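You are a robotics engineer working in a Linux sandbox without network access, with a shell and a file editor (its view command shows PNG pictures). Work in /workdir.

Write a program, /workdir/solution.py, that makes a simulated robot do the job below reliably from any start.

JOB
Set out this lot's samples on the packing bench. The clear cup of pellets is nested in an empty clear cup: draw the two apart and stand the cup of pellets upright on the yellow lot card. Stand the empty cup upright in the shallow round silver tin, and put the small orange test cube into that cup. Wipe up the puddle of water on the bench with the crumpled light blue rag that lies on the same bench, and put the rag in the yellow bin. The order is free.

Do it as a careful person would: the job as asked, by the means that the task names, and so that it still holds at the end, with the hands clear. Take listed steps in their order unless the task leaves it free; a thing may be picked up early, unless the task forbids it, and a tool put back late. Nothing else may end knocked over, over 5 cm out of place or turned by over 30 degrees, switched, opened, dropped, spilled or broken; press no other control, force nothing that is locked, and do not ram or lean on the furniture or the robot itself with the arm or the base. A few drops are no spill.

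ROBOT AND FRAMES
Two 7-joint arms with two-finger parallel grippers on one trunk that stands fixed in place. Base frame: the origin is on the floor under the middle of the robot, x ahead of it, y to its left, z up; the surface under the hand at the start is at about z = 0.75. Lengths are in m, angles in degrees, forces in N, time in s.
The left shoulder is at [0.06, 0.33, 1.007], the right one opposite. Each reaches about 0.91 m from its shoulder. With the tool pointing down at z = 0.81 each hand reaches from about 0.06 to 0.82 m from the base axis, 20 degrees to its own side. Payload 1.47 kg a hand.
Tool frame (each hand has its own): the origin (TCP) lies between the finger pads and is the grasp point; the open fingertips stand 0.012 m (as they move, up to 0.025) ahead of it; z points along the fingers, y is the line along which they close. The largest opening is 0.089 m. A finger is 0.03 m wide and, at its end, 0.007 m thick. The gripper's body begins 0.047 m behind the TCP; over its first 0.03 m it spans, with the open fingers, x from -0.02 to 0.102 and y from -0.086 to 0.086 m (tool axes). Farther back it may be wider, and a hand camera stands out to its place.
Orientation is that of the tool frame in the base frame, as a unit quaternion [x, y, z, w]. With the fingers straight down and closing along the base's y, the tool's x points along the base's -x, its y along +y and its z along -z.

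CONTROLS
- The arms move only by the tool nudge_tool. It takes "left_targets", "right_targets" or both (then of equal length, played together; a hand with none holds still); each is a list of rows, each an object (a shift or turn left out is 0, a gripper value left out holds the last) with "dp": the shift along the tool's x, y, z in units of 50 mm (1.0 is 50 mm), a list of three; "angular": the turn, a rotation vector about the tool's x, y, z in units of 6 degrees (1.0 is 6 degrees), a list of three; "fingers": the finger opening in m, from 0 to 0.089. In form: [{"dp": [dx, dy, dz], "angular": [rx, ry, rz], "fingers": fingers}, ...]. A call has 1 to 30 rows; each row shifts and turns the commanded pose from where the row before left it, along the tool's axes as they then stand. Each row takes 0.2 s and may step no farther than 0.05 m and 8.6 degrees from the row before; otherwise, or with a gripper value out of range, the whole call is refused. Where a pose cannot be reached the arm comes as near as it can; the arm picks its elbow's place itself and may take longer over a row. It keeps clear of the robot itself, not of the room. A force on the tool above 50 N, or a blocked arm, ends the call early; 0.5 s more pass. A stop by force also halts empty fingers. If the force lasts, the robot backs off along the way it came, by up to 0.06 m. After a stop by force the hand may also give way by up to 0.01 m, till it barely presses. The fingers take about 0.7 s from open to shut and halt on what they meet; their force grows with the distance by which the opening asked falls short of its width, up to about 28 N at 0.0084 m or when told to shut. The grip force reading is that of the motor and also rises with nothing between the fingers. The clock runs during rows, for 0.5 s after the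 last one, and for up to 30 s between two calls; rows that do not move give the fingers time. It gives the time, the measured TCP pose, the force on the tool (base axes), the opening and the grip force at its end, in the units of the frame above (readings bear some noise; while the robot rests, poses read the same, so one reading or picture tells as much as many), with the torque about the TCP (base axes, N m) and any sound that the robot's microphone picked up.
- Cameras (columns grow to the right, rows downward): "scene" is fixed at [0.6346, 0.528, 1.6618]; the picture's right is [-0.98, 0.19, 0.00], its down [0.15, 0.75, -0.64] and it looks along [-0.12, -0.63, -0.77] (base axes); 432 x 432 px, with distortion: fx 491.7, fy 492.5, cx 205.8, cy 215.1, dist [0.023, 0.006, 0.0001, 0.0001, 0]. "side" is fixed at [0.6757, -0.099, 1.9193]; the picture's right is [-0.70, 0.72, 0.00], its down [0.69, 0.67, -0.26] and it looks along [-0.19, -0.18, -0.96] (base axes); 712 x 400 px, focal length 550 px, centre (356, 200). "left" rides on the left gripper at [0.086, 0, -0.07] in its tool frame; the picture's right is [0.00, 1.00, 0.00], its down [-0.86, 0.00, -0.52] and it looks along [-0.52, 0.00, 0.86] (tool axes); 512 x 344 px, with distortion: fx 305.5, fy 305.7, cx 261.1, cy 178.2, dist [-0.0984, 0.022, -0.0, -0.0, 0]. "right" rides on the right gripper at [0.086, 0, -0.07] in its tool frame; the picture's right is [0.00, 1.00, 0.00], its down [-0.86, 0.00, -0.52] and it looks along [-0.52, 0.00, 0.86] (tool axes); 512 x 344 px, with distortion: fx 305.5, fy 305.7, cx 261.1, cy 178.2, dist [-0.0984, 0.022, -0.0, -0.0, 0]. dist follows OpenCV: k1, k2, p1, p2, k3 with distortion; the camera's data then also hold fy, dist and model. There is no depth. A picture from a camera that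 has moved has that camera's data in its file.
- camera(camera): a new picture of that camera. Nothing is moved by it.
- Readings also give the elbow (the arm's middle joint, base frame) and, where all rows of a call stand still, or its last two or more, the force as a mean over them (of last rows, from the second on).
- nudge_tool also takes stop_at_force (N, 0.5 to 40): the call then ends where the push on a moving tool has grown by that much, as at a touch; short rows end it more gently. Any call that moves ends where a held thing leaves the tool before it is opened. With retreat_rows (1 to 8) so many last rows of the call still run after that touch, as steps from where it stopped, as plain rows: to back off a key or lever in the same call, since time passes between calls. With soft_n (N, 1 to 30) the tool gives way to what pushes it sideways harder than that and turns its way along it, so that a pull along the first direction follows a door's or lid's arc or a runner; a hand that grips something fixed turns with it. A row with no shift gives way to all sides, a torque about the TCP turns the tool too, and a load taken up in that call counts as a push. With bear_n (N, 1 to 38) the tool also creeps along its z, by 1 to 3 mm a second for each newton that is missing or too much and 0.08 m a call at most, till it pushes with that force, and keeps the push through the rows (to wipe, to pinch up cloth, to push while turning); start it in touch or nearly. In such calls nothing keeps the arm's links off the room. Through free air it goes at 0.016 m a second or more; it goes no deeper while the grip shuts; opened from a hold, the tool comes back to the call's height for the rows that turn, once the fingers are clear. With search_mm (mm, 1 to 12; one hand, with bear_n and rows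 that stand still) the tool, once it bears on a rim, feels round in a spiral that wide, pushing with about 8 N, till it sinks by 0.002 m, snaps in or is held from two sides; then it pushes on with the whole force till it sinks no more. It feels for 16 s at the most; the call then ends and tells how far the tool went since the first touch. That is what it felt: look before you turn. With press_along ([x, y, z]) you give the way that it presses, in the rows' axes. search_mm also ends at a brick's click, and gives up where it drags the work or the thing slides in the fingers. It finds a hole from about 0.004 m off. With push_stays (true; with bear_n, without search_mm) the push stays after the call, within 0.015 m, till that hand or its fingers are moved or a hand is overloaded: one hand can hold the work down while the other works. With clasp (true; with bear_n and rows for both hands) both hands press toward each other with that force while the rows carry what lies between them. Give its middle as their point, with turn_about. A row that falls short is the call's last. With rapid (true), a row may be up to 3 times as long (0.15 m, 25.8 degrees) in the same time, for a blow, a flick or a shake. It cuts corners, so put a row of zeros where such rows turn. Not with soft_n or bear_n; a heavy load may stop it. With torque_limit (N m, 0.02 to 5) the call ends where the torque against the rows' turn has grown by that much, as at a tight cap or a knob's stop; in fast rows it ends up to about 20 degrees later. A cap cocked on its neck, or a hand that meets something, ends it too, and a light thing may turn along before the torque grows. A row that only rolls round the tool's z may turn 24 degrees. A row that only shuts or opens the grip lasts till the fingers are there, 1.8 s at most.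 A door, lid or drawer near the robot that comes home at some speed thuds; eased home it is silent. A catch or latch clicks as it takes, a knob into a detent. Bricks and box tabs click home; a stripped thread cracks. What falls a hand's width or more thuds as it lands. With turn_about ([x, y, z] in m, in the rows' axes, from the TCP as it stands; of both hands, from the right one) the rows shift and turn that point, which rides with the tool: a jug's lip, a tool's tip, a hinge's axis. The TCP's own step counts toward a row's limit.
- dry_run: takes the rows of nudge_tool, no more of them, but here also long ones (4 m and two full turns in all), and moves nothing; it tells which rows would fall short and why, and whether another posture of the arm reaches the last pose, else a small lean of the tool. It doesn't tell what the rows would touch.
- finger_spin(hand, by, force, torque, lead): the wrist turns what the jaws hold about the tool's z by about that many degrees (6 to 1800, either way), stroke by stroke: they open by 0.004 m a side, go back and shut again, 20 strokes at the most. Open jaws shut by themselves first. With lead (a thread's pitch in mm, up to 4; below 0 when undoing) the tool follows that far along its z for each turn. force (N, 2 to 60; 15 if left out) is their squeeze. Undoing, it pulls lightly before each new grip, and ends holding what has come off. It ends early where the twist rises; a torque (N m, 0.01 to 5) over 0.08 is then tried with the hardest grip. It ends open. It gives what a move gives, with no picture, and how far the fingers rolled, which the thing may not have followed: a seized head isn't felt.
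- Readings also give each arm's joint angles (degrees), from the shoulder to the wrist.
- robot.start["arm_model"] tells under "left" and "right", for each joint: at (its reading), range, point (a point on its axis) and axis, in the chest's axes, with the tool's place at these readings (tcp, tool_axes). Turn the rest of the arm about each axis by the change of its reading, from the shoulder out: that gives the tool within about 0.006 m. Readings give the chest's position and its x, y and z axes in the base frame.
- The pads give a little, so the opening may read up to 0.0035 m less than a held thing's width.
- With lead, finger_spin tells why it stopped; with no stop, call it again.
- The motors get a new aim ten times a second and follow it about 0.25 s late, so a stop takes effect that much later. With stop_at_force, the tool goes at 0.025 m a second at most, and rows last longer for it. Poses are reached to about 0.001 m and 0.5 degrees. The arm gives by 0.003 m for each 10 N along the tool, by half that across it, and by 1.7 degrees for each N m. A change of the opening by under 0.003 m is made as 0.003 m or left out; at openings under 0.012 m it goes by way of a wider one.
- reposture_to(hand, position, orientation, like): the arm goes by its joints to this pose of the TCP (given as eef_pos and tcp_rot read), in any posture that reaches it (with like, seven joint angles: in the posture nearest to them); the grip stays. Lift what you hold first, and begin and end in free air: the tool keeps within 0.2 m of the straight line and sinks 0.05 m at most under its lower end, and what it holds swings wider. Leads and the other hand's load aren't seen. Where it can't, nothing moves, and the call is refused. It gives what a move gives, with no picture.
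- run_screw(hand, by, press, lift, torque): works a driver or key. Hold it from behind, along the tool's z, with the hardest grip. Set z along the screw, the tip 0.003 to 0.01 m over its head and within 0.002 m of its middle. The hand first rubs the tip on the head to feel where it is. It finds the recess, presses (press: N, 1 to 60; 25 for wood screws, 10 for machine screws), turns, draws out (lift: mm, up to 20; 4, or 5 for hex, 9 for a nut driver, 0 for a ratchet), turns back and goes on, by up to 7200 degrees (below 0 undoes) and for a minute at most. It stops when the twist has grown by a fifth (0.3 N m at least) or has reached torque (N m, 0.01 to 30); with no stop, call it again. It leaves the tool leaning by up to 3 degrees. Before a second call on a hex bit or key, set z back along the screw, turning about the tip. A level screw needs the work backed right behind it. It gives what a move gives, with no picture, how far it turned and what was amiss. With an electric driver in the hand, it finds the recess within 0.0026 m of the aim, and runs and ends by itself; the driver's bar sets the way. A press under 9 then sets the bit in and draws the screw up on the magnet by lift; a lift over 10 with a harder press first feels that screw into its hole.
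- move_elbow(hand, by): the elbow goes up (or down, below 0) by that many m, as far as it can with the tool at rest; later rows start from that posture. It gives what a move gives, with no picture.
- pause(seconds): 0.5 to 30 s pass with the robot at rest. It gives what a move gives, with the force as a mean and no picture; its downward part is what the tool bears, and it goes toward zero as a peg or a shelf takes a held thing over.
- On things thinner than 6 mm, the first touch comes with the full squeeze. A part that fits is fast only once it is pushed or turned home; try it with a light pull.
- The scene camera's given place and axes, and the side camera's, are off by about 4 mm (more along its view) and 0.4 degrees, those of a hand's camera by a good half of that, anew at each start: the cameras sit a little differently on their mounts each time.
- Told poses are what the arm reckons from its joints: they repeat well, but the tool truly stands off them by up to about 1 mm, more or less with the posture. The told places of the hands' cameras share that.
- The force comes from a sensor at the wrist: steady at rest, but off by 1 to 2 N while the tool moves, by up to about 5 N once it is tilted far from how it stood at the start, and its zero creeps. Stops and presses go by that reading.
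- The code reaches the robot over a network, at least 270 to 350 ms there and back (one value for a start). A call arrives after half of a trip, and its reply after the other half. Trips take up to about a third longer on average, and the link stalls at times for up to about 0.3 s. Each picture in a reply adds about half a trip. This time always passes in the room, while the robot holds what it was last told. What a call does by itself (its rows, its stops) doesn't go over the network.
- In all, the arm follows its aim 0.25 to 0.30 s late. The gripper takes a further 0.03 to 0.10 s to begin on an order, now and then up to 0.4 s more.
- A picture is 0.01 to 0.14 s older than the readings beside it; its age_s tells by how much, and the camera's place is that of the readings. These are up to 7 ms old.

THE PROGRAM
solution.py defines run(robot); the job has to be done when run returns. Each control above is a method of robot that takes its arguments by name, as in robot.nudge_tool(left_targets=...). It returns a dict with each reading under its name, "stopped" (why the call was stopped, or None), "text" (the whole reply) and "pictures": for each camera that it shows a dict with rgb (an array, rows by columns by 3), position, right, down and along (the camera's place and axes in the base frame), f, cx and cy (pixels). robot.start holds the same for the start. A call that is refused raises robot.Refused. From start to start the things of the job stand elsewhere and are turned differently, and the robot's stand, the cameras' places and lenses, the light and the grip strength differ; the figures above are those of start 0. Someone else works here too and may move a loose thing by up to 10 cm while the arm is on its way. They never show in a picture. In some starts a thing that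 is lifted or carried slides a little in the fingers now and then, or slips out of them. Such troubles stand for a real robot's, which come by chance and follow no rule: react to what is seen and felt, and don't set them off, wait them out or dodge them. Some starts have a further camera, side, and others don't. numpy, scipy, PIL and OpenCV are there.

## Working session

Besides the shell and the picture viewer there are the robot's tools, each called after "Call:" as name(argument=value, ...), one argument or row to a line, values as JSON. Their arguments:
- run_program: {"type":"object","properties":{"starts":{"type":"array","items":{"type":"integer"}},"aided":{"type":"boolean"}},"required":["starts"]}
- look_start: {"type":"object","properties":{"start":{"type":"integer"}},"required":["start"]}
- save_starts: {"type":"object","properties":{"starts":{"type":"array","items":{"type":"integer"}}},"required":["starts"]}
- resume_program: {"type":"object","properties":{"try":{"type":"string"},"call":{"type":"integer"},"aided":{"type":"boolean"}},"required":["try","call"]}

Start 0 reads:
time_s: 0.0
left_eef_pos: [0.3912, 0.015, 1.1418]
left_tcp_rot: [0.001, 1.0, 0.0, 0.0]
left_force: [0.0, 0.0, 0.0]
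left_ft_torque: [0.0, 0.0, 0.0]
left_gripper_width: 0.0887
left_grasp_force: 0.1
left_joint angles: [28.1, -2.4, 15.0, 90.8, 0.6, 91.5, -137.0]
left_elbow: [0.088, 0.3, 1.3021]
right_eef_pos: [0.3703, -0.2786, 1.0945]
right_tcp_rot: [0.0, 1.0, 0.001, 0.0]
right_force: [0.0, 0.0, 0.0]
right_ft_torque: [0.0, 0.0, 0.0]
right_gripper_width: 0.0887
right_grasp_force: 0.1
right_joint angles: [72.6, -46.9, -39.0, 122.9, -27.5, 96.0, -139.5]
right_elbow: [0.0361, -0.518, 1.237]
chest position: [-0.0001, 0.0002, 1.0068]
chest axes: [[1.0, -0.0002, 0.0], [0.0002, 1.0, 0.0], [0.0, 0.0, 1.0]]
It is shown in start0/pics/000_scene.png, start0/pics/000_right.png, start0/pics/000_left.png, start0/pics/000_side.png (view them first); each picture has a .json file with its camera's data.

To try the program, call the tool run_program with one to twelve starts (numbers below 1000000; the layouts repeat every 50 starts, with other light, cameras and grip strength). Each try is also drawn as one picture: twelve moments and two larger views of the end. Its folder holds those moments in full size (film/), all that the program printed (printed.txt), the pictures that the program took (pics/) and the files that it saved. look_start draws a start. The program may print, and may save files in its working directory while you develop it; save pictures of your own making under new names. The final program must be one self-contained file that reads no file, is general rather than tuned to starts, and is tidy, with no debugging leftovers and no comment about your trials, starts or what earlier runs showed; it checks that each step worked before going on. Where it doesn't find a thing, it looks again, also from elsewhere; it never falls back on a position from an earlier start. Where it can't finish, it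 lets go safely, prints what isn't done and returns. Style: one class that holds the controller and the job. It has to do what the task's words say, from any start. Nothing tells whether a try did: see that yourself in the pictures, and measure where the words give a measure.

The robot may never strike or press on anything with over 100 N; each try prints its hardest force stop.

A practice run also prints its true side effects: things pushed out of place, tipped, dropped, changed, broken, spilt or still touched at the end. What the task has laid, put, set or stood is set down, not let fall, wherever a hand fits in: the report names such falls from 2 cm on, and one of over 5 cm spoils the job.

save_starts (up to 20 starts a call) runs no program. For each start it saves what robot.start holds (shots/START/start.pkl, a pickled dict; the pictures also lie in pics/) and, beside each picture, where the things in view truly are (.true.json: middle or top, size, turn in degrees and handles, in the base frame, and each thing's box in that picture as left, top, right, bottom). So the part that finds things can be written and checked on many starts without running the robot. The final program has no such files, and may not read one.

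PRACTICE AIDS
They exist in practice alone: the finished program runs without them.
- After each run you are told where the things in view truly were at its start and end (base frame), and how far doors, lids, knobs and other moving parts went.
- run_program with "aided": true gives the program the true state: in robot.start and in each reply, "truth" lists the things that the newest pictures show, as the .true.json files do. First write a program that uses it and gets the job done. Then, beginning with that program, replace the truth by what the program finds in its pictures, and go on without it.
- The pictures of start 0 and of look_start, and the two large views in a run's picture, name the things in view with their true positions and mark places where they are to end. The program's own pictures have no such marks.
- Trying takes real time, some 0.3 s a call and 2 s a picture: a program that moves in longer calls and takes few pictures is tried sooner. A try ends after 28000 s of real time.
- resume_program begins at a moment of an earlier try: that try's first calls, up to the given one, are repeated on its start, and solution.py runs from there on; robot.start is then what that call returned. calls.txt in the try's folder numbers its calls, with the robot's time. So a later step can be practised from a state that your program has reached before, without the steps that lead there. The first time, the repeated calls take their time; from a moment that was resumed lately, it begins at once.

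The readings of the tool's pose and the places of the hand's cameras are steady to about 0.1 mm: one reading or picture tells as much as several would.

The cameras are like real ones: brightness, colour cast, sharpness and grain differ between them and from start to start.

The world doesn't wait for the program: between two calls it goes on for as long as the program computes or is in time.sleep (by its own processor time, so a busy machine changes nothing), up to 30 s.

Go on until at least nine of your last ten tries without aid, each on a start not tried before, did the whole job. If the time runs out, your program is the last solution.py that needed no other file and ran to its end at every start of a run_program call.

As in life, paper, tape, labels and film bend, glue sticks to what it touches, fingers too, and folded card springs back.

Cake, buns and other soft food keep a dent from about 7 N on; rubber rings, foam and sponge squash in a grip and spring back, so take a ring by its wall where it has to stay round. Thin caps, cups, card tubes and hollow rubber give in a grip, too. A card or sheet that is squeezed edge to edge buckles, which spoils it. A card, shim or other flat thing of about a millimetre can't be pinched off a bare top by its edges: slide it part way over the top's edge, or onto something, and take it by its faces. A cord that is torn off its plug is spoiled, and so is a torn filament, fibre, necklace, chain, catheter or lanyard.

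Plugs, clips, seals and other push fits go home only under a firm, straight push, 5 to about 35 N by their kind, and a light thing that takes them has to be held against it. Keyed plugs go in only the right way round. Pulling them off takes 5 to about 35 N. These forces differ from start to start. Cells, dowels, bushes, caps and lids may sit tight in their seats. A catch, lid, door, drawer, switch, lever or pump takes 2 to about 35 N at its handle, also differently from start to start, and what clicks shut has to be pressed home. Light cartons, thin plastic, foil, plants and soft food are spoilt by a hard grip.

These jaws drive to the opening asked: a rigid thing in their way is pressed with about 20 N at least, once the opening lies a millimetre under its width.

```bash
cd /workdir; ls -laR . | head -50; cat start0/pics/*.json; python3 -V; nproc; free -g
```

```text
.:
total 16
drwxr-xr-x  4 agent agent 4096 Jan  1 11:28 .
drwxr-xr-x 22 root  root  4096 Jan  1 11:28 ..
drwxr-xr-x  2 agent agent 4096 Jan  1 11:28 pics
drwxr-xr-x  3 agent agent 4096 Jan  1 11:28 start0

./pics:
total 8
drwxr-xr-x 2 agent agent 4096 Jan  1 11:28 .
drwxr-xr-x 4 agent agent 4096 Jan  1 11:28 ..

./start0:
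total 12
drwxr-xr-x 3 agent agent 4096 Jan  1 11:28 .
drwxr-xr-x 4 agent agent 4096 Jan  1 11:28 ..
drwxr-xr-x 2 agent agent 4096 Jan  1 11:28 pics

./start0/pics:
total 1232
drwxr-xr-x 2 agent agent   4096 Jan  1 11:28 .
drwxr-xr-x 3 agent agent   4096 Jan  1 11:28 ..
-rw-r--r-- 1 agent agent    269 Jan  1  1970 000_left.json
-rw-r--r-- 1 agent agent 279095 Jan  1  1970 000_left.png
-rw-r--r-- 1 agent agent    268 Jan  1  1970 000_right.json
-rw-r--r-- 1 agent agent 235982 Jan  1  1970 000_right.png
-rw-r--r-- 1 agent agent    271 Jan  1  1970 000_scene.json
-rw-r--r-- 1 agent agent 288682 Jan  1  1970 000_scene.png
-rw-r--r-- 1 agent agent    198 Jan  1  1970 000_side.json
-rw-r--r-- 1 agent agent 422256 Jan  1  1970 000_side.png
{"position": [0.3061, 0.0158, 1.2114], "right": [0.0019, 1.0, -0.0004], "down": [0.8549, -0.0014, 0.5187], "along": [0.5187, -0.0013, -0.8549], "f": 305.5, "cx": 261.1, "cy": 178.2, "fy": 305.7, "dist": [-0.0984, 0.022, -0.0, -0.0, 0], "model": "radial", "age_s": 0.03}{"position": [0.284, -0.2797, 1.1636], "right": [0.0004, 1.0, 0.0011], "down": [0.8552, -0.0009, 0.5183], "along": [0.5183, 0.0007, -0.8552], "f": 305.5, "cx": 261.1, "cy": 178.2, "fy": 305.7, "dist": [-0.0984, 0.022, -0.0, -0.0, 0], "model": "radial", "age_s": 0.035}{"position": [0.6346, 0.528, 1.6618], "right": [-0.9814, 0.1918, 0.0], "down": [0.1467, 0.7508, -0.6441], "along": [-0.1235, -0.6321, -0.765], "f": 491.7, "cx": 205.8, "cy": 215.1, "fy": 492.5, "dist": [0.023, 0.006, 0.0001, 0.0001, 0], "model": "radial", "age_s": 0.067}{"position": [0.6757, -0.099, 1.9193], "right": [-0.6969, 0.7172, 0.0], "down": [0.6918, 0.6723, -0.2637], "along": [-0.1891, -0.1838, -0.9646], "f": 549.5, "cx": 356.0, "cy": 200.0, "age_s": 0.074}Python 3.13.15
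2
               total        used        free      shared  buff/cache   available
Mem:               3           0           3           0           0           3
Swap:              0           0           0
```

View /workdir/start0/pics/000_scene.png

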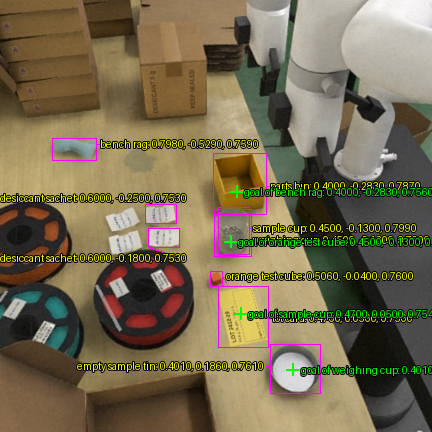

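View /workdir/start0/pics/000_right.png

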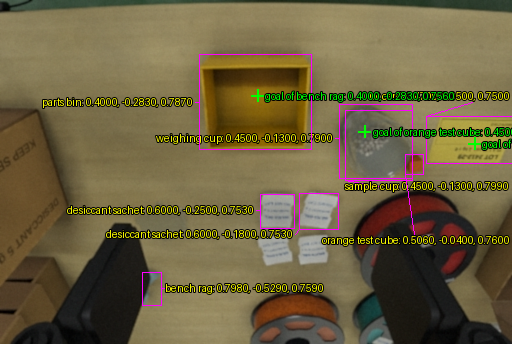

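View /workdir/start0/pics/000_left.png

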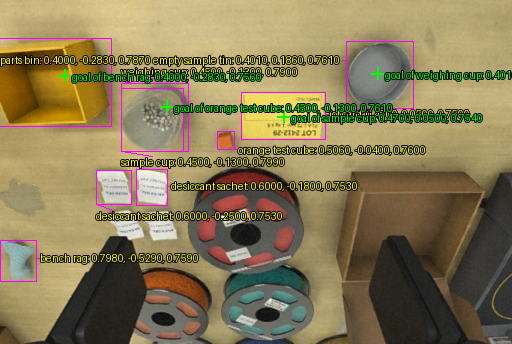

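View /workdir/start0/pics/000_side.png

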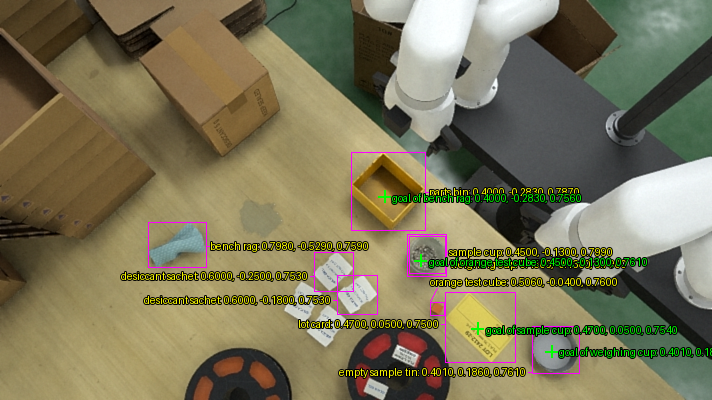

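Call:
save_starts(
  starts=[0,1,2,3,4,5,6,7,8,9,10,11,12,13,14,15,16,17,18,19],
)

```text
shots/0: start.pkl, pics/000_scene.true.json, pics/000_right.true.json, pics/000_left.true.json, pics/000_side.true.json
shots/1: start.pkl, pics/000_scene.true.json, pics/000_right.true.json, pics/000_left.true.json, pics/000_side.true.json
shots/2: start.pkl, pics/000_scene.true.json, pics/000_right.true.json, pics/000_left.true.json, pics/000_side.true.json
shots/3: start.pkl, pics/000_scene.true.json, pics/000_right.true.json, pics/000_left.true.json, pics/000_side.true.json
shots/4: start.pkl, pics/000_scene.true.json, pics/000_right.true.json, pics/000_left.true.json, pics/000_side.true.json
shots/5: start.pkl, pics/000_scene.true.json, pics/000_right.true.json, pics/000_left.true.json, pics/000_side.true.json
shots/6: start.pkl, pics/000_scene.true.json, pics/000_right.true.json, pics/000_left.true.json, pics/000_side.true.json
shots/7: start.pkl, pics/000_scene.true.json, pics/000_right.true.json, pics/000_left.true.json, pics/000_side.true.json
shots/8: start.pkl, pics/000_scene.true.json, pics/000_right.true.json, pics/000_left.true.json, pics/000_side.true.json
shots/9: start.pkl, pics/000_scene.true.json, pics/000_right.true.json, pics/000_left.true.json, pics/000_side.true.json
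shots/10: start.pkl, pics/000_scene.true.json, pics/000_right.true.json, pics/000_left.true.json, pics/000_side.true.json
shots/11: start.pkl, pics/000_scene.true.json, pics/000_right.true.json, pics/000_left.true.json, pics/000_side.true.json
shots/12: start.pkl, pics/000_scene.true.json, pics/000_right.true.json, pics/000_left.true.json, pics/000_side.true.json
shots/13: start.pkl, pics/000_scene.true.json, pics/000_right.true.json, pics/000_left.true.json, pics/000_side.true.json
shots/14: start.pkl, pics/000_scene.true.json, pics/000_right.true.json, pics/000_left.true.json, pics/000_side.true.json
shots/15: start.pkl, pics/000_scene.true.json, pics/000_right.true.json, pics/000_left.true.json, pics/000_side.true.json
shots/16: start.pkl, pics/000_scene.true.json, pics/000_right.true.json, pics/000_left.true.json, pics/000_side.true.json
shots/17: start.pkl, pics/000_scene.true.json, pics/000_right.true.json, pics/000_left.true.json, pics/000_side.true.json
shots/18: start.pkl, pics/000_scene.true.json, pics/000_right.true.json, pics/000_left.true.json, pics/000_side.true.json
shots/19: start.pkl, pics/000_scene.true.json, pics/000_right.true.json, pics/000_left.true.json, pics/000_side.true.json
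```

```bash
cd /workdir; ls -R shots/0 shots/1; for f in shots/0/pics/*.true.json; do echo $f; cat $f; echo; done; python3 -c "
import pickle
d=pickle.load(open('shots/0/start.pkl','rb'))
for k,v in d.items():
    if k=='pictures':
        for c,p in v.items(): print(c,{a:(b if a!='rgb' else b.shape) for a,b in p.items()})
    else: print(k,repr(v))
"; pip list 2>/dev/null
```

```text
shots/0:
pics
start.pkl

shots/0/pics:
000_left.json
000_left.png
000_left.true.json
000_right.json
000_right.png
000_right.true.json
000_scene.json
000_scene.png
000_scene.true.json
000_side.json
000_side.png
000_side.true.json

shots/1:
pics
start.pkl

shots/1/pics:
000_left.json
000_left.png
000_left.true.json
000_right.json
000_right.png
000_right.true.json
000_scene.json
000_scene.png
000_scene.true.json
000_side.json
000_side.png
000_side.true.json
shots/0/pics/000_left.true.json
{"time_s": 0.0, "things": [{"name": "sample cup", "centre": [0.45, -0.13, 0.799], "size": [0.068, 0.066, 0.09], "yaw": -90.0, "tilt": 0, "foot_top_z": [0.754, 0.844], "box": [121, 88, 183, 151]}, {"name": "lot card", "centre": [0.47, 0.05, 0.75], "size": [0.127, 0.076, 0.001], "yaw": -90.0, "tilt": 0, "foot_top_z": [0.75, 0.751], "box": [241, 92, 325, 139]}, {"name": "weighing cup", "centre": [0.45, -0.13, 0.79], "size": [0.08, 0.078, 0.08], "yaw": -90.0, "tilt": 0, "foot_top_z": [0.75, 0.83], "box": [121, 83, 188, 151]}, {"name": "empty sample tin", "centre": [0.401, 0.186, 0.761], "size": [0.092, 0.09, 0.023], "yaw": -116.0, "tilt": 0, "foot_top_z": [0.75, 0.773], "box": [346, 41, 413, 108]}, {"name": "orange test cube", "centre": [0.506, -0.04, 0.76], "size": [0.02, 0.02, 0.02], "yaw": -168.0, "tilt": 0, "foot_top_z": [0.75, 0.77], "box": [217, 131, 234, 149]}, {"name": "bench rag", "centre": [0.798, -0.529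, 0.759], "corners": [[0.857, -0.529, 0.753], [0.761, -0.478, 0.751], [0.742, -0.554, 0.751], [0.843, -0.566, 0.751]], "top_z": 0.778, "own_corners": [[0.761, -0.478, 0.751], [0.742, -0.554, 0.751], [0.843, -0.566, 0.751], [0.854, -0.526, 0.752]], "lies_open": 0.33, "box": [0, 240, 36, 281]}, {"name": "parts bin", "centre": [0.4, -0.283, 0.787], "size": [0.1, 0.12, 0.075], "yaw": 1.0, "tilt": 0, "foot_top_z": [0.75, 0.825], "box": [-9, 38, 111, 126]}, {"name": "desiccant sachet", "centre": [0.6, -0.25, 0.753], "corners": [[0.635, -0.226, 0.756], [0.566, -0.224, 0.756], [0.564, -0.274, 0.756], [0.633, -0.276, 0.756]], "top_z": 0.756, "box": [96, 170, 131, 204]}, {"name": "desiccant sachet", "centre": [0.6, -0.18, 0.753], "corners": [[0.638, -0.162, 0.756], [0.57, -0.149, 0.756], [0.561, -0.199, 0.756], [0.63, -0.211, 0.756]], "top_z": 0.756, "box": [136, 169, 167, 205]}]}
shots/0/pics/000_right.true.json
{"time_s": 0.0, "things": [{"name": "sample cup", "centre": [0.45, -0.13, 0.799], "size": [0.068, 0.066, 0.09], "yaw": -90.0, "tilt": 0, "foot_top_z": [0.754, 0.844], "box": [345, 110, 412, 180]}, {"name": "lot card", "centre": [0.47, 0.05, 0.75], "size": [0.127, 0.076, 0.001], "yaw": -90.0, "tilt": 0, "foot_top_z": [0.75, 0.751], "box": [426, 116, 518, 163]}, {"name": "weighing cup", "centre": [0.45, -0.13, 0.79], "size": [0.08, 0.078, 0.08], "yaw": -90.0, "tilt": 0, "foot_top_z": [0.75, 0.83], "box": [339, 104, 412, 178]}, {"name": "empty sample tin", "centre": [0.401, 0.186, 0.761], "size": [0.092, 0.09, 0.023], "yaw": -116.0, "tilt": 0, "foot_top_z": [0.75, 0.773]}, {"name": "orange test cube", "centre": [0.506, -0.04, 0.76], "size": [0.02, 0.02, 0.02], "yaw": -168.0, "tilt": 0, "foot_top_z": [0.75, 0.77], "box": [405, 154, 423, 174]}, {"name": "bench rag", "centre":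 [0.798, -0.529, 0.759], "corners": [[0.857, -0.529, 0.753], [0.761, -0.478, 0.751], [0.742, -0.554, 0.751], [0.843, -0.566, 0.751]], "top_z": 0.778, "own_corners": [[0.761, -0.478, 0.751], [0.742, -0.554, 0.751], [0.843, -0.566, 0.751], [0.854, -0.526, 0.752]], "lies_open": 0.33, "box": [142, 272, 161, 305]}, {"name": "parts bin", "centre": [0.4, -0.283, 0.787], "size": [0.1, 0.12, 0.075], "yaw": 1.0, "tilt": 0, "foot_top_z": [0.75, 0.825], "box": [199, 54, 311, 149]}, {"name": "desiccant sachet", "centre": [0.6, -0.25, 0.753], "corners": [[0.635, -0.226, 0.756], [0.566, -0.224, 0.756], [0.564, -0.274, 0.756], [0.633, -0.276, 0.756]], "top_z": 0.756, "box": [260, 194, 294, 228]}, {"name": "desiccant sachet", "centre": [0.6, -0.18, 0.753], "corners": [[0.638, -0.162, 0.756], [0.57, -0.149, 0.756], [0.561, -0.199, 0.756], [0.63, -0.211, 0.756]], "top_z": 0.756, "box": [299, 193, 338, 229]}]}
shots/0/pics/000_scene.true.json
{"time_s": 0.0, "things": [{"name": "sample cup", "centre": [0.45, -0.13, 0.799], "size": [0.068, 0.066, 0.09], "yaw": -90.0, "tilt": 0, "foot_top_z": [0.754, 0.844], "box": [218, 207, 249, 254]}, {"name": "lot card", "centre": [0.47, 0.05, 0.75], "size": [0.127, 0.076, 0.001], "yaw": -90.0, "tilt": 0, "foot_top_z": [0.75, 0.751], "box": [218, 286, 268, 347]}, {"name": "weighing cup", "centre": [0.45, -0.13, 0.79], "size": [0.08, 0.078, 0.08], "yaw": -90.0, "tilt": 0, "foot_top_z": [0.75, 0.83], "box": [214, 209, 251, 256]}, {"name": "empty sample tin", "centre": [0.401, 0.186, 0.761], "size": [0.092, 0.09, 0.023], "yaw": -116.0, "tilt": 0, "foot_top_z": [0.75, 0.773], "box": [270, 344, 320, 393]}, {"name": "orange test cube", "centre": [0.506, -0.04, 0.76], "size": [0.02, 0.02, 0.02], "yaw": -168.0, "tilt": 0, "foot_top_z": [0.75, 0.77], "box": [210,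 271, 222, 286]}, {"name": "bench rag", "centre": [0.798, -0.529, 0.759], "corners": [[0.857, -0.529, 0.753], [0.761, -0.478, 0.751], [0.742, -0.554, 0.751], [0.843, -0.566, 0.751]], "top_z": 0.778, "own_corners": [[0.761, -0.478, 0.751], [0.742, -0.554, 0.751], [0.843, -0.566, 0.751], [0.854, -0.526, 0.752]], "lies_open": 0.33, "box": [52, 138, 96, 160]}, {"name": "parts bin", "centre": [0.4, -0.283, 0.787], "size": [0.1, 0.12, 0.075], "yaw": 1.0, "tilt": 0, "foot_top_z": [0.75, 0.825], "box": [213, 153, 266, 214]}, {"name": "desiccant sachet", "centre": [0.6, -0.25, 0.753], "corners": [[0.635, -0.226, 0.756], [0.566, -0.224, 0.756], [0.564, -0.274, 0.756], [0.633, -0.276, 0.756]], "top_z": 0.756, "box": [145, 204, 176, 223]}, {"name": "desiccant sachet", "centre": [0.6, -0.18, 0.753], "corners": [[0.638, -0.162, 0.756], [0.57, -0.149, 0.756], [0.561, -0.199, 0.756], [0.63, -0.211, 0.756]], "top_z": 0.756, "box": [148, 228, 179, 247]}]}
shots/0/pics/000_side.true.json
{"time_s": 0.0, "things": [{"name": "sample cup", "centre": [0.45, -0.13, 0.799], "size": [0.068, 0.066, 0.09], "yaw": -90.0, "tilt": 0, "foot_top_z": [0.754, 0.844], "box": [409, 236, 445, 273]}, {"name": "lot card", "centre": [0.47, 0.05, 0.75], "size": [0.127, 0.076, 0.001], "yaw": -90.0, "tilt": 0, "foot_top_z": [0.75, 0.751], "box": [445, 292, 515, 362]}, {"name": "weighing cup", "centre": [0.45, -0.13, 0.79], "size": [0.08, 0.078, 0.08], "yaw": -90.0, "tilt": 0, "foot_top_z": [0.75, 0.83], "box": [407, 234, 446, 276]}, {"name": "empty sample tin", "centre": [0.401, 0.186, 0.761], "size": [0.092, 0.09, 0.023], "yaw": -116.0, "tilt": 0, "foot_top_z": [0.75, 0.773], "box": [532, 326, 579, 373]}, {"name": "orange test cube", "centre": [0.506, -0.04, 0.76], "size": [0.02, 0.02, 0.02], "yaw": -168.0, "tilt":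 0, "foot_top_z": [0.75, 0.77], "box": [430, 302, 444, 315]}, {"name": "bench rag", "centre": [0.798, -0.529, 0.759], "corners": [[0.857, -0.529, 0.753], [0.761, -0.478, 0.751], [0.742, -0.554, 0.751], [0.843, -0.566, 0.751]], "top_z": 0.778, "own_corners": [[0.761, -0.478, 0.751], [0.742, -0.554, 0.751], [0.843, -0.566, 0.751], [0.854, -0.526, 0.752]], "lies_open": 0.33, "box": [148, 222, 206, 267]}, {"name": "parts bin", "centre": [0.4, -0.283, 0.787], "size": [0.1, 0.12, 0.075], "yaw": 1.0, "tilt": 0, "foot_top_z": [0.75, 0.825], "box": [351, 152, 425, 230]}, {"name": "desiccant sachet", "centre": [0.6, -0.25, 0.753], "corners": [[0.635, -0.226, 0.756], [0.566, -0.224, 0.756], [0.564, -0.274, 0.756], [0.633, -0.276, 0.756]], "top_z": 0.756, "box": [314, 252, 353, 291]}, {"name": "desiccant sachet", "centre": [0.6, -0.18, 0.753], "corners": [[0.638, -0.162, 0.756], [0.57, -0.149, 0.756], [0.561, -0.199, 0.756], [0.63, -0.211, 0.756]], "top_z": 0.756, "box": [337, 275, 377, 314]}]}
stopped None
text 'time_s: 0.0\nleft_eef_pos: [0.3912, 0.015, 1.1418]\nleft_tcp_rot: [0.001, 1.0, 0.0, 0.0]\nleft_force: [0.0, 0.0, 0.0]\nleft_ft_torque: [0.0, 0.0, 0.0]\nleft_gripper_width: 0.0887\nleft_grasp_force: 0.1\nleft_joint angles: [28.1, -2.4, 15.0, 90.8, 0.6, 91.5, -137.0]\nleft_elbow: [0.088, 0.3, 1.3021]\nright_eef_pos: [0.3703, -0.2786, 1.0945]\nright_tcp_rot: [0.0, 1.0, 0.001, 0.0]\nright_force: [0.0, 0.0, 0.0]\nright_ft_torque: [0.0, 0.0, 0.0]\nright_gripper_width: 0.0887\nright_grasp_force: 0.1\nright_joint angles: [72.6, -46.9, -39.0, 122.9, -27.5, 96.0, -139.5]\nright_elbow: [0.0361, -0.518, 1.237]\nchest position: [-0.0001, 0.0002, 1.0068]\nchest axes: [[1.0, -0.0002, 0.0], [0.0002, 1.0, 0.0], [0.0, 0.0, 1.0]]'
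time_s 0.0
left_eef_pos [0.3912, 0.015, 1.1418]
left_tcp_rot [0.001, 1.0, 0.0, 0.0]
left_force [0.0, 0.0, 0.0]
left_ft_torque [0.0, 0.0, 0.0]
left_gripper_width 0.0887
left_grasp_force 0.1
left_joint angles [28.1, -2.4, 15.0, 90.8, 0.6, 91.5, -137.0]
left_elbow [0.088, 0.3, 1.3021]
right_eef_pos [0.3703, -0.2786, 1.0945]
right_tcp_rot [0.0, 1.0, 0.001, 0.0]
right_force [0.0, 0.0, 0.0]
right_ft_torque [0.0, 0.0, 0.0]
right_gripper_width 0.0887
right_grasp_force 0.1
right_joint angles [72.6, -46.9, -39.0, 122.9, -27.5, 96.0, -139.5]
right_elbow [0.0361, -0.518, 1.237]
chest position [-0.0001, 0.0002, 1.0068]
chest axes [[1.0, -0.0002, 0.0], [0.0002, 1.0, 0.0], [0.0, 0.0, 1.0]]
scene {'position': array([0.6346, 0.528 , 1.6618]), 'right': array([-0.9814,  0.1918,  0.    ]), 'down': array([ 0.1467,  0.7508, -0.6441]), 'along': array([-0.1235, -0.6321, -0.765 ]), 'f': 491.7, 'cx': 205.8, 'cy': 215.1, 'fy': 492.5, 'dist': array([0.023 , 0.006 , 0.0001, 0.0001, 0.    ]), 'model': 'radial', 'age_s': 0.067, 'rgb': (432, 432, 3)}
right {'position': array([ 0.284 , -0.2797,  1.1636]), 'right': array([4.0e-04, 1.0e+00, 1.1e-03]), 'down': array([ 0.8552, -0.0009,  0.5183]), 'along': array([ 5.183e-01,  7.000e-04, -8.552e-01]), 'f': 305.5, 'cx': 261.1, 'cy': 178.2, 'fy': 305.7, 'dist': array([-0.0984,  0.022 , -0.    , -0.    ,  0.    ]), 'model': 'radial', 'age_s': 0.035, 'rgb': (344, 512, 3)}
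left {'position': array([0.3061, 0.0158, 1.2114]), 'right': array([ 1.9e-03,  1.0e+00, -4.0e-04]), 'down': array([ 0.8549, -0.0014,  0.5187]), 'along': array([ 0.5187, -0.0013, -0.8549]), 'f': 305.5, 'cx': 261.1, 'cy': 178.2, 'fy': 305.7, 'dist': array([-0.0984,  0.022 , -0.    , -0.    ,  0.    ]), 'model': 'radial', 'age_s': 0.03, 'rgb': (344, 512, 3)}
side {'position': array([ 0.6757, -0.099 ,  1.9193]), 'right': array([-0.6969,  0.7172,  0.    ]), 'down': array([ 0.6918,  0.6723, -0.2637]), 'along': array([-0.1891, -0.1838, -0.9646]), 'f': 549.5, 'cx': 356.0, 'cy': 200.0, 'age_s': 0.074, 'rgb': (400, 712, 3)}
arm_model {'left': {'at': [28.09, -2.4, 14.97, 90.78, 0.6, 91.52, -137.03], 'range': [[-175.0, 175.0], [-116.0, 118.0], [-175.0, 175.0], [-3.0, 181.0], [-175.0, 175.0], [-95.0, 178.0], [-175.0, 175.0]], 'point': [[0.06, 0.33, 0.0], [0.06, 0.33, 0.0], [0.0492, 0.3358, 0.2927], [0.0875, 0.3, 0.2949], [0.3355, 0.067, 0.3815], [0.3355, 0.067, 0.3815], [0.3911, 0.0151, 0.2846]], 'axis': [[0.0, 0.0, -1.0], [0.4708, 0.8822, 0.0], [0.037, -0.0197, -0.9991], [0.6826, 0.7308, 0.0108], [-0.7303, 0.6826, -0.0269], [0.6828, 0.7306, 0.0004], [-0.0006, 0.0, 1.0]], 'slides': [False, False, False, False, False, False, False], 'tcp': [0.3912, 0.0151, 0.1348], 'tool_axes': [[-1.0, 0.0017, -0.0006], [0.0017, 1.0, 0.0], [0.0006, 0.0, -1.0]]}, 'right': {'at': [72.6, -46.92, -39.01, 122.95, -27.49, 95.95, -139.45], 'range': [[-175.0, 175.0], [-116.0, 118.0], [-175.0, 175.0], [-3.0, 181.0], [-175.0, 175.0], [-95.0, 178.0], [-175.0, 175.0]], 'point': [[0.06, -0.33, 0.0], [0.06, -0.33, 0.0], [-0.004, -0.5342, 0.2001], [0.0359, -0.5175, 0.2299], [0.3126, -0.3281, 0.3342], [0.3126, -0.3281, 0.3342], [0.3704, -0.2786, 0.2372]], 'axis': [[0.0, 0.0, 1.0], [-0.9542, 0.2991, 0.0], [-0.2185, -0.6969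, 0.6831], [-0.6129, 0.6427, 0.4597], [0.756, 0.6461, 0.1048], [-0.6497, 0.7602, 0.0007], [0.0003, 0.0012, -1.0]], 'slides': [False, False, False, False, False, False, False], 'tcp': [0.3705, -0.2784, 0.0874], 'tool_axes': [[-1.0, 0.0004, -0.0003], [0.0004, 1.0, 0.0012], [0.0003, 0.0012, -1.0]]}}
```

Call:
save_starts(
  starts=[20,21,22,23,24,25,26,27,28,29,30,31,32,33,34,35,36,37,38,39],
)

```text
shots/20: start.pkl, pics/000_scene.true.json, pics/000_right.true.json, pics/000_left.true.json, pics/000_side.true.json
shots/21: start.pkl, pics/000_scene.true.json, pics/000_right.true.json, pics/000_left.true.json, pics/000_side.true.json
shots/22: start.pkl, pics/000_scene.true.json, pics/000_right.true.json, pics/000_left.true.json, pics/000_side.true.json
shots/23: start.pkl, pics/000_scene.true.json, pics/000_right.true.json, pics/000_left.true.json, pics/000_side.true.json
shots/24: start.pkl, pics/000_scene.true.json, pics/000_right.true.json, pics/000_left.true.json, pics/000_side.true.json
shots/25: start.pkl, pics/000_scene.true.json, pics/000_right.true.json, pics/000_left.true.json, pics/000_side.true.json
shots/26: start.pkl, pics/000_scene.true.json, pics/000_right.true.json, pics/000_left.true.json, pics/000_side.true.json
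shots/27: start.pkl, pics/000_scene.true.json, pics/000_right.true.json, pics/000_left.true.json, pics/000_side.true.json
shots/28: start.pkl, pics/000_scene.true.json, pics/000_right.true.json, pics/000_left.true.json, pics/000_side.true.json
shots/29: start.pkl, pics/000_scene.true.json, pics/000_right.true.json, pics/000_left.true.json, pics/000_side.true.json
shots/30: start.pkl, pics/000_scene.true.json, pics/000_right.true.json, pics/000_left.true.json, pics/000_side.true.json
shots/31: start.pkl, pics/000_scene.true.json, pics/000_right.true.json, pics/000_left.true.json, pics/000_side.true.json
shots/32: start.pkl, pics/000_scene.true.json, pics/000_right.true.json, pics/000_left.true.json, pics/000_side.true.json
shots/33: start.pkl, pics/000_scene.true.json, pics/000_right.true.json, pics/000_left.true.json, pics/000_side.true.json
shots/34: start.pkl, pics/000_scene.true.json, pics/000_right.true.json, pics/000_left.true.json, pics/000_side.true.json
shots/35: start.pkl, pics/000_scene.true.json, pics/000_right.true.json, pics/000_left.true.json, pics/000_side.true.json
shots/36: start.pkl, pics/000_scene.true.json, pics/000_right.true.json, pics/000_left.true.json, pics/000_side.true.json
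shots/37: start.pkl, pics/000_scene.true.json, pics/000_right.true.json, pics/000_left.true.json, pics/000_side.true.json
shots/38: start.pkl, pics/000_scene.true.json, pics/000_right.true.json, pics/000_left.true.json, pics/000_side.true.json
shots/39: start.pkl, pics/000_scene.true.json, pics/000_right.true.json, pics/000_left.true.json, pics/000_side.true.json
```

```bash
cd /workdir; python3 -c "
import numpy, scipy, cv2, PIL; print(numpy.__version__, scipy.__version__, cv2.__version__, PIL.__version__)
try:
    import matplotlib; print('mpl')
except Exception as e: print(e)
try:
    import torch; print('torch')
except Exception as e: print(e)
try:
    import sklearn; print('sk')
except Exception as e: print(e)
"; which gcc g++ cc
cat > summ.py <<'E'
import json,glob,pickle,sys,os
import numpy as np
for s in sorted(int(x) for x in os.listdir('shots')):
    T={}
    for f in glob.glob(f'shots/{s}/pics/*.true.json'):
        for t in json.load(open(f))['things']:
            T.setdefault(t['name'],t)
    d=pickle.load(open(f'shots/{s}/start.pkl','rb'))
    print(s,list(d['pictures']),'L',d['left_eef_pos'],'R',d['right_eef_pos'])
    for n in ['sample cup','weighing cup','lot card','empty sample tin','orange test cube','bench rag','parts bin']:
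        t=T.get(n)
        if t: print('   ',n[:12].ljust(12),t['centre'],t.get('size',''),t.get('yaw',''),t.get('foot_top_z',t.get('top_z')))
        else: print('   ',n,'MISSING')
E
python3 summ.py | head -170
```

```text
2.3.5 1.16.1 4.12.0 12.3.0
No module named 'matplotlib'
No module named 'torch'
No module named 'sklearn'
0 ['scene', 'right', 'left', 'side'] L [0.3912, 0.015, 1.1418] R [0.3703, -0.2786, 1.0945]
    sample cup   [0.45, -0.13, 0.799] [0.068, 0.066, 0.09] -90.0 [0.754, 0.844]
    weighing cup [0.45, -0.13, 0.79] [0.08, 0.078, 0.08] -90.0 [0.75, 0.83]
    lot card     [0.47, 0.05, 0.75] [0.127, 0.076, 0.001] -90.0 [0.75, 0.751]
    empty sample [0.401, 0.186, 0.761] [0.092, 0.09, 0.023] -116.0 [0.75, 0.773]
    orange test  [0.506, -0.04, 0.76] [0.02, 0.02, 0.02] -168.0 [0.75, 0.77]
    bench rag    [0.798, -0.529, 0.759]   0.778
    parts bin    [0.4, -0.283, 0.787] [0.1, 0.12, 0.075] 1.0 [0.75, 0.825]
1 ['scene', 'right', 'left', 'side'] L [0.3783, 0.0981, 1.097] R [0.3373, -0.1988, 1.121]
    sample cup   [0.4, -0.08, 0.799] [0.068, 0.066, 0.09] -90.0 [0.754, 0.844]
    weighing cup [0.4, -0.08, 0.79] [0.08, 0.078, 0.08] -90.0 [0.75, 0.83]
    lot card     [0.323, 0.179, 0.75] [0.127, 0.076, 0.001] -6.0 [0.75, 0.751]
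    empty sample [0.277, 0.311, 0.761] [0.092, 0.09, 0.023] 3.0 [0.75, 0.773]
    orange test  [0.264, 0.019, 0.76] [0.02, 0.02, 0.02] -29.0 [0.75, 0.77]
    bench rag    [0.748, -0.479, 0.759]   0.778
    parts bin    [0.345, -0.201, 0.787] [0.1, 0.12, 0.075] -176.0 [0.75, 0.825]
2 ['scene', 'right', 'left', 'side'] L [0.4423, 0.1363, 1.0546] R [0.4071, -0.2205, 1.0937]
    sample cup   [0.35, -0.03, 0.799] [0.068, 0.066, 0.09] -90.0 [0.754, 0.844]
    weighing cup [0.35, -0.03, 0.79] [0.08, 0.078, 0.08] -90.0 [0.75, 0.83]
    lot card     [0.333, 0.234, 0.75] [0.127, 0.076, 0.001] 85.0 [0.75, 0.751]
    empty sample [0.354, 0.393, 0.761] [0.092, 0.09, 0.023] 95.0 [0.75, 0.773]
    orange test  [0.254, 0.271, 0.76] [0.02, 0.02, 0.02] -177.0 [0.75, 0.77]
    bench rag    [0.698, -0.429, 0.759]   0.778
    parts bin    [0.392, -0.153, 0.787] [0.1, 0.12, 0.075] -5.0 [0.75, 0.825]
3 ['scene', 'right', 'left', 'side'] L [0.39, 0.0341, 1.0543] R [0.3707, -0.2773, 1.1236]
    sample cup   [0.4, -0.08, 0.799] [0.068, 0.066, 0.09] -90.0 [0.754, 0.844]
    weighing cup [0.4, -0.08, 0.79] [0.08, 0.078, 0.08] -90.0 [0.75, 0.83]
    lot card     [0.358, 0.172, 0.75] [0.127, 0.076, 0.001] 35.0 [0.75, 0.751]
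    empty sample [0.387, 0.342, 0.761] [0.092, 0.09, 0.023] 135.0 [0.75, 0.773]
    orange test  [0.334, -0.084, 0.76] [0.02, 0.02, 0.02] 60.0 [0.75, 0.77]
    bench rag    [0.748, -0.479, 0.759]   0.778
    parts bin    [0.41, -0.209, 0.787] [0.1, 0.12, 0.075] 100.0 [0.75, 0.825]
4 ['scene', 'right', 'left', 'side'] L [0.3911, 0.0242, 1.1411] R [0.3631, -0.2866, 1.0799]
    sample cup   [0.4, -0.13, 0.799] [0.068, 0.066, 0.09] -90.0 [0.754, 0.844]
    weighing cup [0.4, -0.13, 0.79] [0.08, 0.078, 0.08] -90.0 [0.75, 0.83]
    lot card     [0.339, 0.095, 0.75] [0.127, 0.076, 0.001] 33.0 [0.75, 0.751]
    empty sample [0.368, 0.285, 0.761] [0.092, 0.09, 0.023] -147.0 [0.75, 0.773]
    orange test  [0.345, -0.007, 0.76] [0.02, 0.02, 0.02] 98.0 [0.75, 0.77]
    bench rag    [0.748, -0.529, 0.759]   0.778
    parts bin    [0.299, -0.277, 0.787] [0.1, 0.12, 0.075] -89.0 [0.75, 0.825]
5 ['scene', 'right', 'left', 'side'] L [0.3799, 0.094, 1.1039] R [0.5039, -0.3925, 1.0716]
    sample cup   [0.4, -0.08, 0.799] [0.068, 0.066, 0.09] -90.0 [0.754, 0.844]
    weighing cup [0.4, -0.08, 0.79] [0.08, 0.078, 0.08] -90.0 [0.75, 0.83]
    lot card     [0.296, -0.029, 0.75] [0.127, 0.076, 0.001] 91.0 [0.75, 0.751]
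    empty sample [0.364, 0.345, 0.761] [0.092, 0.09, 0.023] 107.0 [0.75, 0.773]
    orange test  [0.258, 0.245, 0.76] [0.02, 0.02, 0.02] 34.0 [0.75, 0.77]
    bench rag    [0.748, -0.479, 0.759]   0.778
    parts bin    [0.317, -0.228, 0.787] [0.1, 0.12, 0.075] 50.0 [0.75, 0.825]
6 ['scene', 'right', 'left', 'side'] L [0.3887, 0.0445, 1.0735] R [0.38, -0.2648, 1.1191]
    sample cup   [0.4, -0.08, 0.799] [0.068, 0.066, 0.09] -90.0 [0.754, 0.844]
    weighing cup [0.4, -0.08, 0.79] [0.08, 0.078, 0.08] -90.0 [0.75, 0.83]
    lot card     [0.33, 0.188, 0.75] [0.127, 0.076, 0.001] 30.0 [0.75, 0.751]
    empty sample [0.39, 0.405, 0.761] [0.092, 0.09, 0.023] 64.0 [0.75, 0.773]
    orange test  [0.259, -0.102, 0.76] [0.02, 0.02, 0.02] -109.0 [0.75, 0.77]
    bench rag    [0.748, -0.479, 0.759]   0.778
    parts bin    [0.315, -0.193, 0.787] [0.1, 0.12, 0.075] 83.0 [0.75, 0.825]
7 ['scene', 'right', 'left', 'side'] L [0.4515, 0.1006, 1.0497] R [0.3233, -0.2207, 1.1307]
    sample cup   [0.4, -0.08, 0.799] [0.068, 0.066, 0.09] -90.0 [0.754, 0.844]
    weighing cup [0.4, -0.08, 0.79] [0.08, 0.078, 0.08] -90.0 [0.75, 0.83]
    lot card     [0.42, 0.1, 0.75] [0.127, 0.076, 0.001] -90.0 [0.75, 0.751]
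    empty sample [0.291, 0.17, 0.761] [0.092, 0.09, 0.023] 8.0 [0.75, 0.773]
    orange test  [0.299, -0.022, 0.76] [0.02, 0.02, 0.02] -29.0 [0.75, 0.77]
    bench rag    [0.748, -0.479, 0.759]   0.778
    parts bin    [0.33, -0.24, 0.787] [0.1, 0.12, 0.075] -2.0 [0.75, 0.825]
8 ['scene', 'right', 'left', 'side'] L [0.3782, 0.1016, 1.072] R [0.3911, -0.2467, 1.1177]
    sample cup   [0.4, -0.08, 0.799] [0.068, 0.066, 0.09] -90.0 [0.754, 0.844]
    weighing cup [0.4, -0.08, 0.79] [0.08, 0.078, 0.08] -90.0 [0.75, 0.83]
    lot card     [0.4, 0.287, 0.75] [0.127, 0.076, 0.001] -137.0 [0.75, 0.751]
    empty sample [0.418, 0.467, 0.761] [0.092, 0.09, 0.023] 67.0 [0.75, 0.773]
    orange test  [0.28, -0.043, 0.76] [0.02, 0.02, 0.02] 161.0 [0.75, 0.77]
    bench rag    [0.748, -0.479, 0.759]   0.778
    parts bin    [0.355, -0.234, 0.787] [0.1, 0.12, 0.075] -55.0 [0.75, 0.825]
9 ['scene', 'right', 'left', 'side'] L [0.3718, 0.1226, 1.11] R [0.395, -0.2416, 1.1044]
    sample cup   [0.35, -0.03, 0.799] [0.068, 0.066, 0.09] -90.0 [0.754, 0.844]
    weighing cup [0.35, -0.03, 0.79] [0.08, 0.078, 0.08] -90.0 [0.75, 0.83]
    lot card     [0.349, 0.116, 0.75] [0.127, 0.076, 0.001] -86.0 [0.75, 0.751]
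    empty sample [0.322, 0.432, 0.761] [0.092, 0.09, 0.023] 81.0 [0.75, 0.773]
    orange test  [0.2, 0.078, 0.76] [0.02, 0.02, 0.02] -71.0 [0.75, 0.77]
    bench rag    [0.698, -0.429, 0.759]   0.778
    parts bin    [0.384, -0.161, 0.787] [0.1, 0.12, 0.075] 5.0 [0.75, 0.825]
10 ['scene', 'right', 'left', 'side'] L [0.383, 0.0833, 1.0969] R [0.3677, -0.2812, 1.0957]
    sample cup   [0.4, -0.08, 0.799] [0.068, 0.066, 0.09] -90.0 [0.754, 0.844]
    weighing cup [0.4, -0.08, 0.79] [0.08, 0.078, 0.08] -90.0 [0.75, 0.83]
    lot card     [0.395, 0.134, 0.75] [0.127, 0.076, 0.001] -177.0 [0.75, 0.751]
    empty sample [0.418, 0.349, 0.761] [0.092, 0.09, 0.023] -92.0 [0.75, 0.773]
    orange test  [0.351, 0.033, 0.76] [0.02, 0.02, 0.02] -164.0 [0.75, 0.77]
    bench rag    [0.748, -0.479, 0.759]   0.778
    parts bin    [0.302, -0.211, 0.787] [0.1, 0.12, 0.075] 103.0 [0.75, 0.825]
11 ['scene', 'right', 'left', 'side'] L [0.317, 0.0439, 1.1506] R [0.4032, -0.3498, 1.0818]
    sample cup   [0.4, -0.08, 0.799] [0.068, 0.066, 0.09] -90.0 [0.754, 0.844]
    weighing cup [0.4, -0.08, 0.79] [0.08, 0.078, 0.08] -90.0 [0.75, 0.83]
    lot card     [0.329, 0.045, 0.75] [0.127, 0.076, 0.001] 82.0 [0.75, 0.751]
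    empty sample [0.345, 0.217, 0.761] [0.092, 0.09, 0.023] -180.0 [0.75, 0.773]
    orange test  [0.419, 0.223, 0.76] [0.02, 0.02, 0.02] 122.0 [0.75, 0.77]
    bench rag    [0.748, -0.479, 0.759]   0.778
    parts bin    [0.298, -0.246, 0.787] [0.1, 0.12, 0.075] -138.0 [0.75, 0.825]
12 ['scene', 'right', 'left', 'side'] L [0.4627, 0.0155, 1.049] R [0.435, -0.3724, 1.0929]
    sample cup   [0.35, -0.13, 0.799] [0.068, 0.066, 0.09] -90.0 [0.754, 0.844]
    weighing cup [0.35, -0.13, 0.79] [0.08, 0.078, 0.08] -90.0 [0.75, 0.83]
    lot card     [0.232, 0.2, 0.75] [0.127, 0.076, 0.001] 105.0 [0.75, 0.751]
    empty sample [0.282, 0.376, 0.761] [0.092, 0.09, 0.023] -140.0 [0.75, 0.773]
    orange test  [0.27, -0.144, 0.76] [0.02, 0.02, 0.02] -19.0 [0.75, 0.77]
    bench rag    [0.698, -0.529, 0.759]   0.778
    parts bin    [0.362, -0.285, 0.787] [0.1, 0.12, 0.075] -105.0 [0.75, 0.825]
13 ['scene', 'right', 'left', 'side'] L [0.3192, 0.0226, 1.1512] R [0.3555, -0.2964, 1.1022]
    sample cup   [0.4, -0.13, 0.799] [0.068, 0.066, 0.09] -90.0 [0.754, 0.844]
    weighing cup [0.4, -0.13, 0.79] [0.08, 0.078, 0.08] -90.0 [0.75, 0.83]
    lot card     [0.384, 0.009, 0.75] [0.127, 0.076, 0.001] -87.0 [0.75, 0.751]
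    empty sample [0.428, 0.253, 0.761] [0.092, 0.09, 0.023] 86.0 [0.75, 0.773]
    orange test  [0.352, 0.19, 0.76] [0.02, 0.02, 0.02] 76.0 [0.75, 0.77]
    bench rag    [0.748, -0.529, 0.759]   0.778
    parts bin    [0.304, -0.281, 0.787] [0.1, 0.12, 0.075] 137.0 [0.75, 0.825]
14 ['scene', 'right', 'left', 'side'] L [0.3831, 0.081, 1.1232] R [0.3949, -0.3248, 1.0865]
    sample cup   [0.4, -0.08, 0.799] [0.068, 0.066, 0.09] -90.0 [0.754, 0.844]
    weighing cup [0.4, -0.08, 0.79] [0.08, 0.078, 0.08] -90.0 [0.75, 0.83]
    lot card     [0.328, 0.066, 0.75] [0.127, 0.076, 0.001] 118.0 [0.75, 0.751]
    empty sample [0.369, 0.247, 0.761] [0.092, 0.09, 0.023] 159.0 [0.75, 0.773]
    orange test  [0.491, 0.213, 0.76] [0.02, 0.02, 0.02] 163.0 [0.75, 0.77]
    bench rag    [0.748, -0.479, 0.759]   0.778
    parts bin    [0.42, -0.249, 0.787] [0.1, 0.12, 0.075] 3.0 [0.75, 0.825]
15 ['scene', 'right', 'left', 'side'] L [0.3894, 0.0443, 1.0844] R [0.3873, -0.3676, 1.0555]
    sample cup   [0.4, -0.13, 0.799] [0.068, 0.066, 0.09] -90.0 [0.754, 0.844]
    weighing cup [0.4, -0.13, 0.79] [0.08, 0.078, 0.08] -90.0 [0.75, 0.83]
    lot card     [0.399, 0.024, 0.75] [0.127, 0.076, 0.001] 74.0 [0.75, 0.751]
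    empty sample [0.302, 0.168, 0.761] [0.092, 0.09, 0.023] 167.0 [0.75, 0.773]
    orange test  [0.305, 0.061, 0.76] [0.02, 0.02, 0.02] 119.0 [0.75, 0.77]
    bench rag    [0.748, -0.529, 0.759]   0.778
    parts bin    [0.399, -0.276, 0.787] [0.1, 0.12, 0.075] -122.0 [0.75, 0.825]
16 ['scene', 'right', 'left', 'side'] L [0.5296, 0.0741, 1.121] R [0.3154, -0.2325, 1.1455]
    sample cup   [0.35, -0.13, 0.799] [0.068, 0.066, 0.09] -90.0 [0.754, 0.844]
    weighing cup [0.35, -0.13, 0.79] [0.08, 0.078, 0.08] -90.0 [0.75, 0.83]
    lot card     [0.342, 0.037, 0.75] [0.127, 0.076, 0.001] -72.0 [0.75, 0.751]
    empty sample [0.353, 0.295, 0.761] [0.092, 0.09, 0.023] 31.0 [0.75, 0.773]
    orange test  [0.23, 0.164, 0.76] [0.02, 0.02, 0.02] -108.0 [0.75, 0.77]
    bench rag    [0.698, -0.529, 0.759]   0.778
    parts bin    [0.3, -0.296, 0.787] [0.1, 0.12, 0.075] -84.0 [0.75, 0.825]
17 ['scene', 'right', 'left', 'side'] L [0.3797, 0.0957, 1.0921] R [0.3812, -0.2621, 1.0933]
    sample cup   [0.4, -0.08, 0.799] [0.068, 0.066, 0.09] -90.0 [0.754, 0.844]
    weighing cup [0.4, -0.08, 0.79] [0.08, 0.078, 0.08] -90.0 [0.75, 0.83]
    lot card     [0.392, 0.316, 0.75] [0.127, 0.076, 0.001] -172.0 [0.75, 0.751]
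    empty sample [0.411, 0.468, 0.761] [0.092, 0.09, 0.023] 149.0 [0.75, 0.773]
    orange test  [0.408, 0.003, 0.76] [0.02, 0.02, 0.02] 97.0 [0.75, 0.77]
    bench rag    [0.748, -0.479, 0.759]   0.778
    parts bin    [0.386, -0.221, 0.787] [0.1, 0.12, 0.075] 16.0 [0.75, 0.825]
18 ['scene', 'right', 'left', 'side'] L [0.3864, 0.0648, 1.1035] R [0.4017, -0.2299, 1.064]
    sample cup   [0.4, -0.08, 0.799] [0.068, 0.066, 0.09] -90.0 [0.754, 0.844]
    weighing cup [0.4, -0.08, 0.79] [0.08, 0.078, 0.08] -90.0 [0.75, 0.83]
    lot card     [0.412, 0.054, 0.75] [0.127, 0.076, 0.001] -102.0 [0.75, 0.751]
    empty sample [0.447, 0.4, 0.761] [0.092, 0.09, 0.023] -66.0 [0.75, 0.773]
    orange test  [0.334, 0.145, 0.76] [0.02, 0.02, 0.02] -159.0 [0.75, 0.77]
    bench rag    [0.748, -0.479, 0.759]   0.778
    parts bin    [0.34, -0.233, 0.787] [0.1, 0.12, 0.075] -16.0 [0.75, 0.825]
19 ['scene', 'right', 'left', 'side'] L [0.319, 0.0224, 1.1517] R [0.397, -0.3882, 1.0788]
    sample cup   [0.4, -0.13, 0.799] [0.068, 0.066, 0.09] -90.0 [0.754, 0.844]
    weighing cup [0.4, -0.13, 0.79] [0.08, 0.078, 0.08] -90.0 [0.75, 0.83]
    lot card     [0.391, 0.026, 0.75] [0.127, 0.076, 0.001] 106.0 [0.75, 0.751]
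    empty sample [0.302, 0.209, 0.761] [0.092, 0.09, 0.023] 179.0 [0.75, 0.773]
    orange test  [0.482, 0.149, 0.76] [0.02, 0.02, 0.02] 148.0 [0.75, 0.77]
    bench rag    [0.748, -0.529, 0.759]   0.778
    parts bin    [0.361, -0.281, 0.787] [0.1, 0.12, 0.075] 21.0 [0.75, 0.825]
20 ['scene', 'right', 'left', 'side'] L [0.4626, 0.0111, 1.0667] R [0.4527, -0.4536, 1.0535]
    sample cup   [0.45, -0.13, 0.799] [0.068, 0.066, 0.09] -90.0 [0.754, 0.844]
    weighing cup [0.45, -0.13, 0.79] [0.08, 0.078, 0.08] -90.0 [0.75, 0.83]
    lot card     [0.47, 0.05, 0.75] [0.127, 0.076, 0.001] -90.0 [0.75, 0.751]
    empty sample [0.346, 0.186, 0.761] [0.092, 0.09, 0.023] -1.0 [0.75, 0.773]
    orange test  [0.417, 0.143, 0.76] [0.02, 0.02, 0.02] 170.0 [0.75, 0.77]
    bench rag    [0.798, -0.529, 0.759]   0.778
    parts bin    [0.345, -0.293, 0.787] [0.1, 0.12, 0.075] 39.0 [0.75, 0.825]
21 ['scene', 'right', 'left', 'side'] L [0.318, 0.0423, 1.1506] R [0.3357, -0.2021, 1.1421]
    sample cup   [0.4, -0.13, 0.799] [0.068, 0.066, 0.09] -90.0 [0.754, 0.844]which: no gcc in (/usr/local/sbin:/usr/local/bin:/usr/sbin:/usr/bin:/sbin:/bin)
which: no g++ in (/usr/local/sbin:/usr/local/bin:/usr/sbin:/usr/bin:/sbin:/bin)
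which: no cc in (/usr/local/sbin:/usr/local/bin:/usr/sbin:/usr/bin:/sbin:/bin)
```

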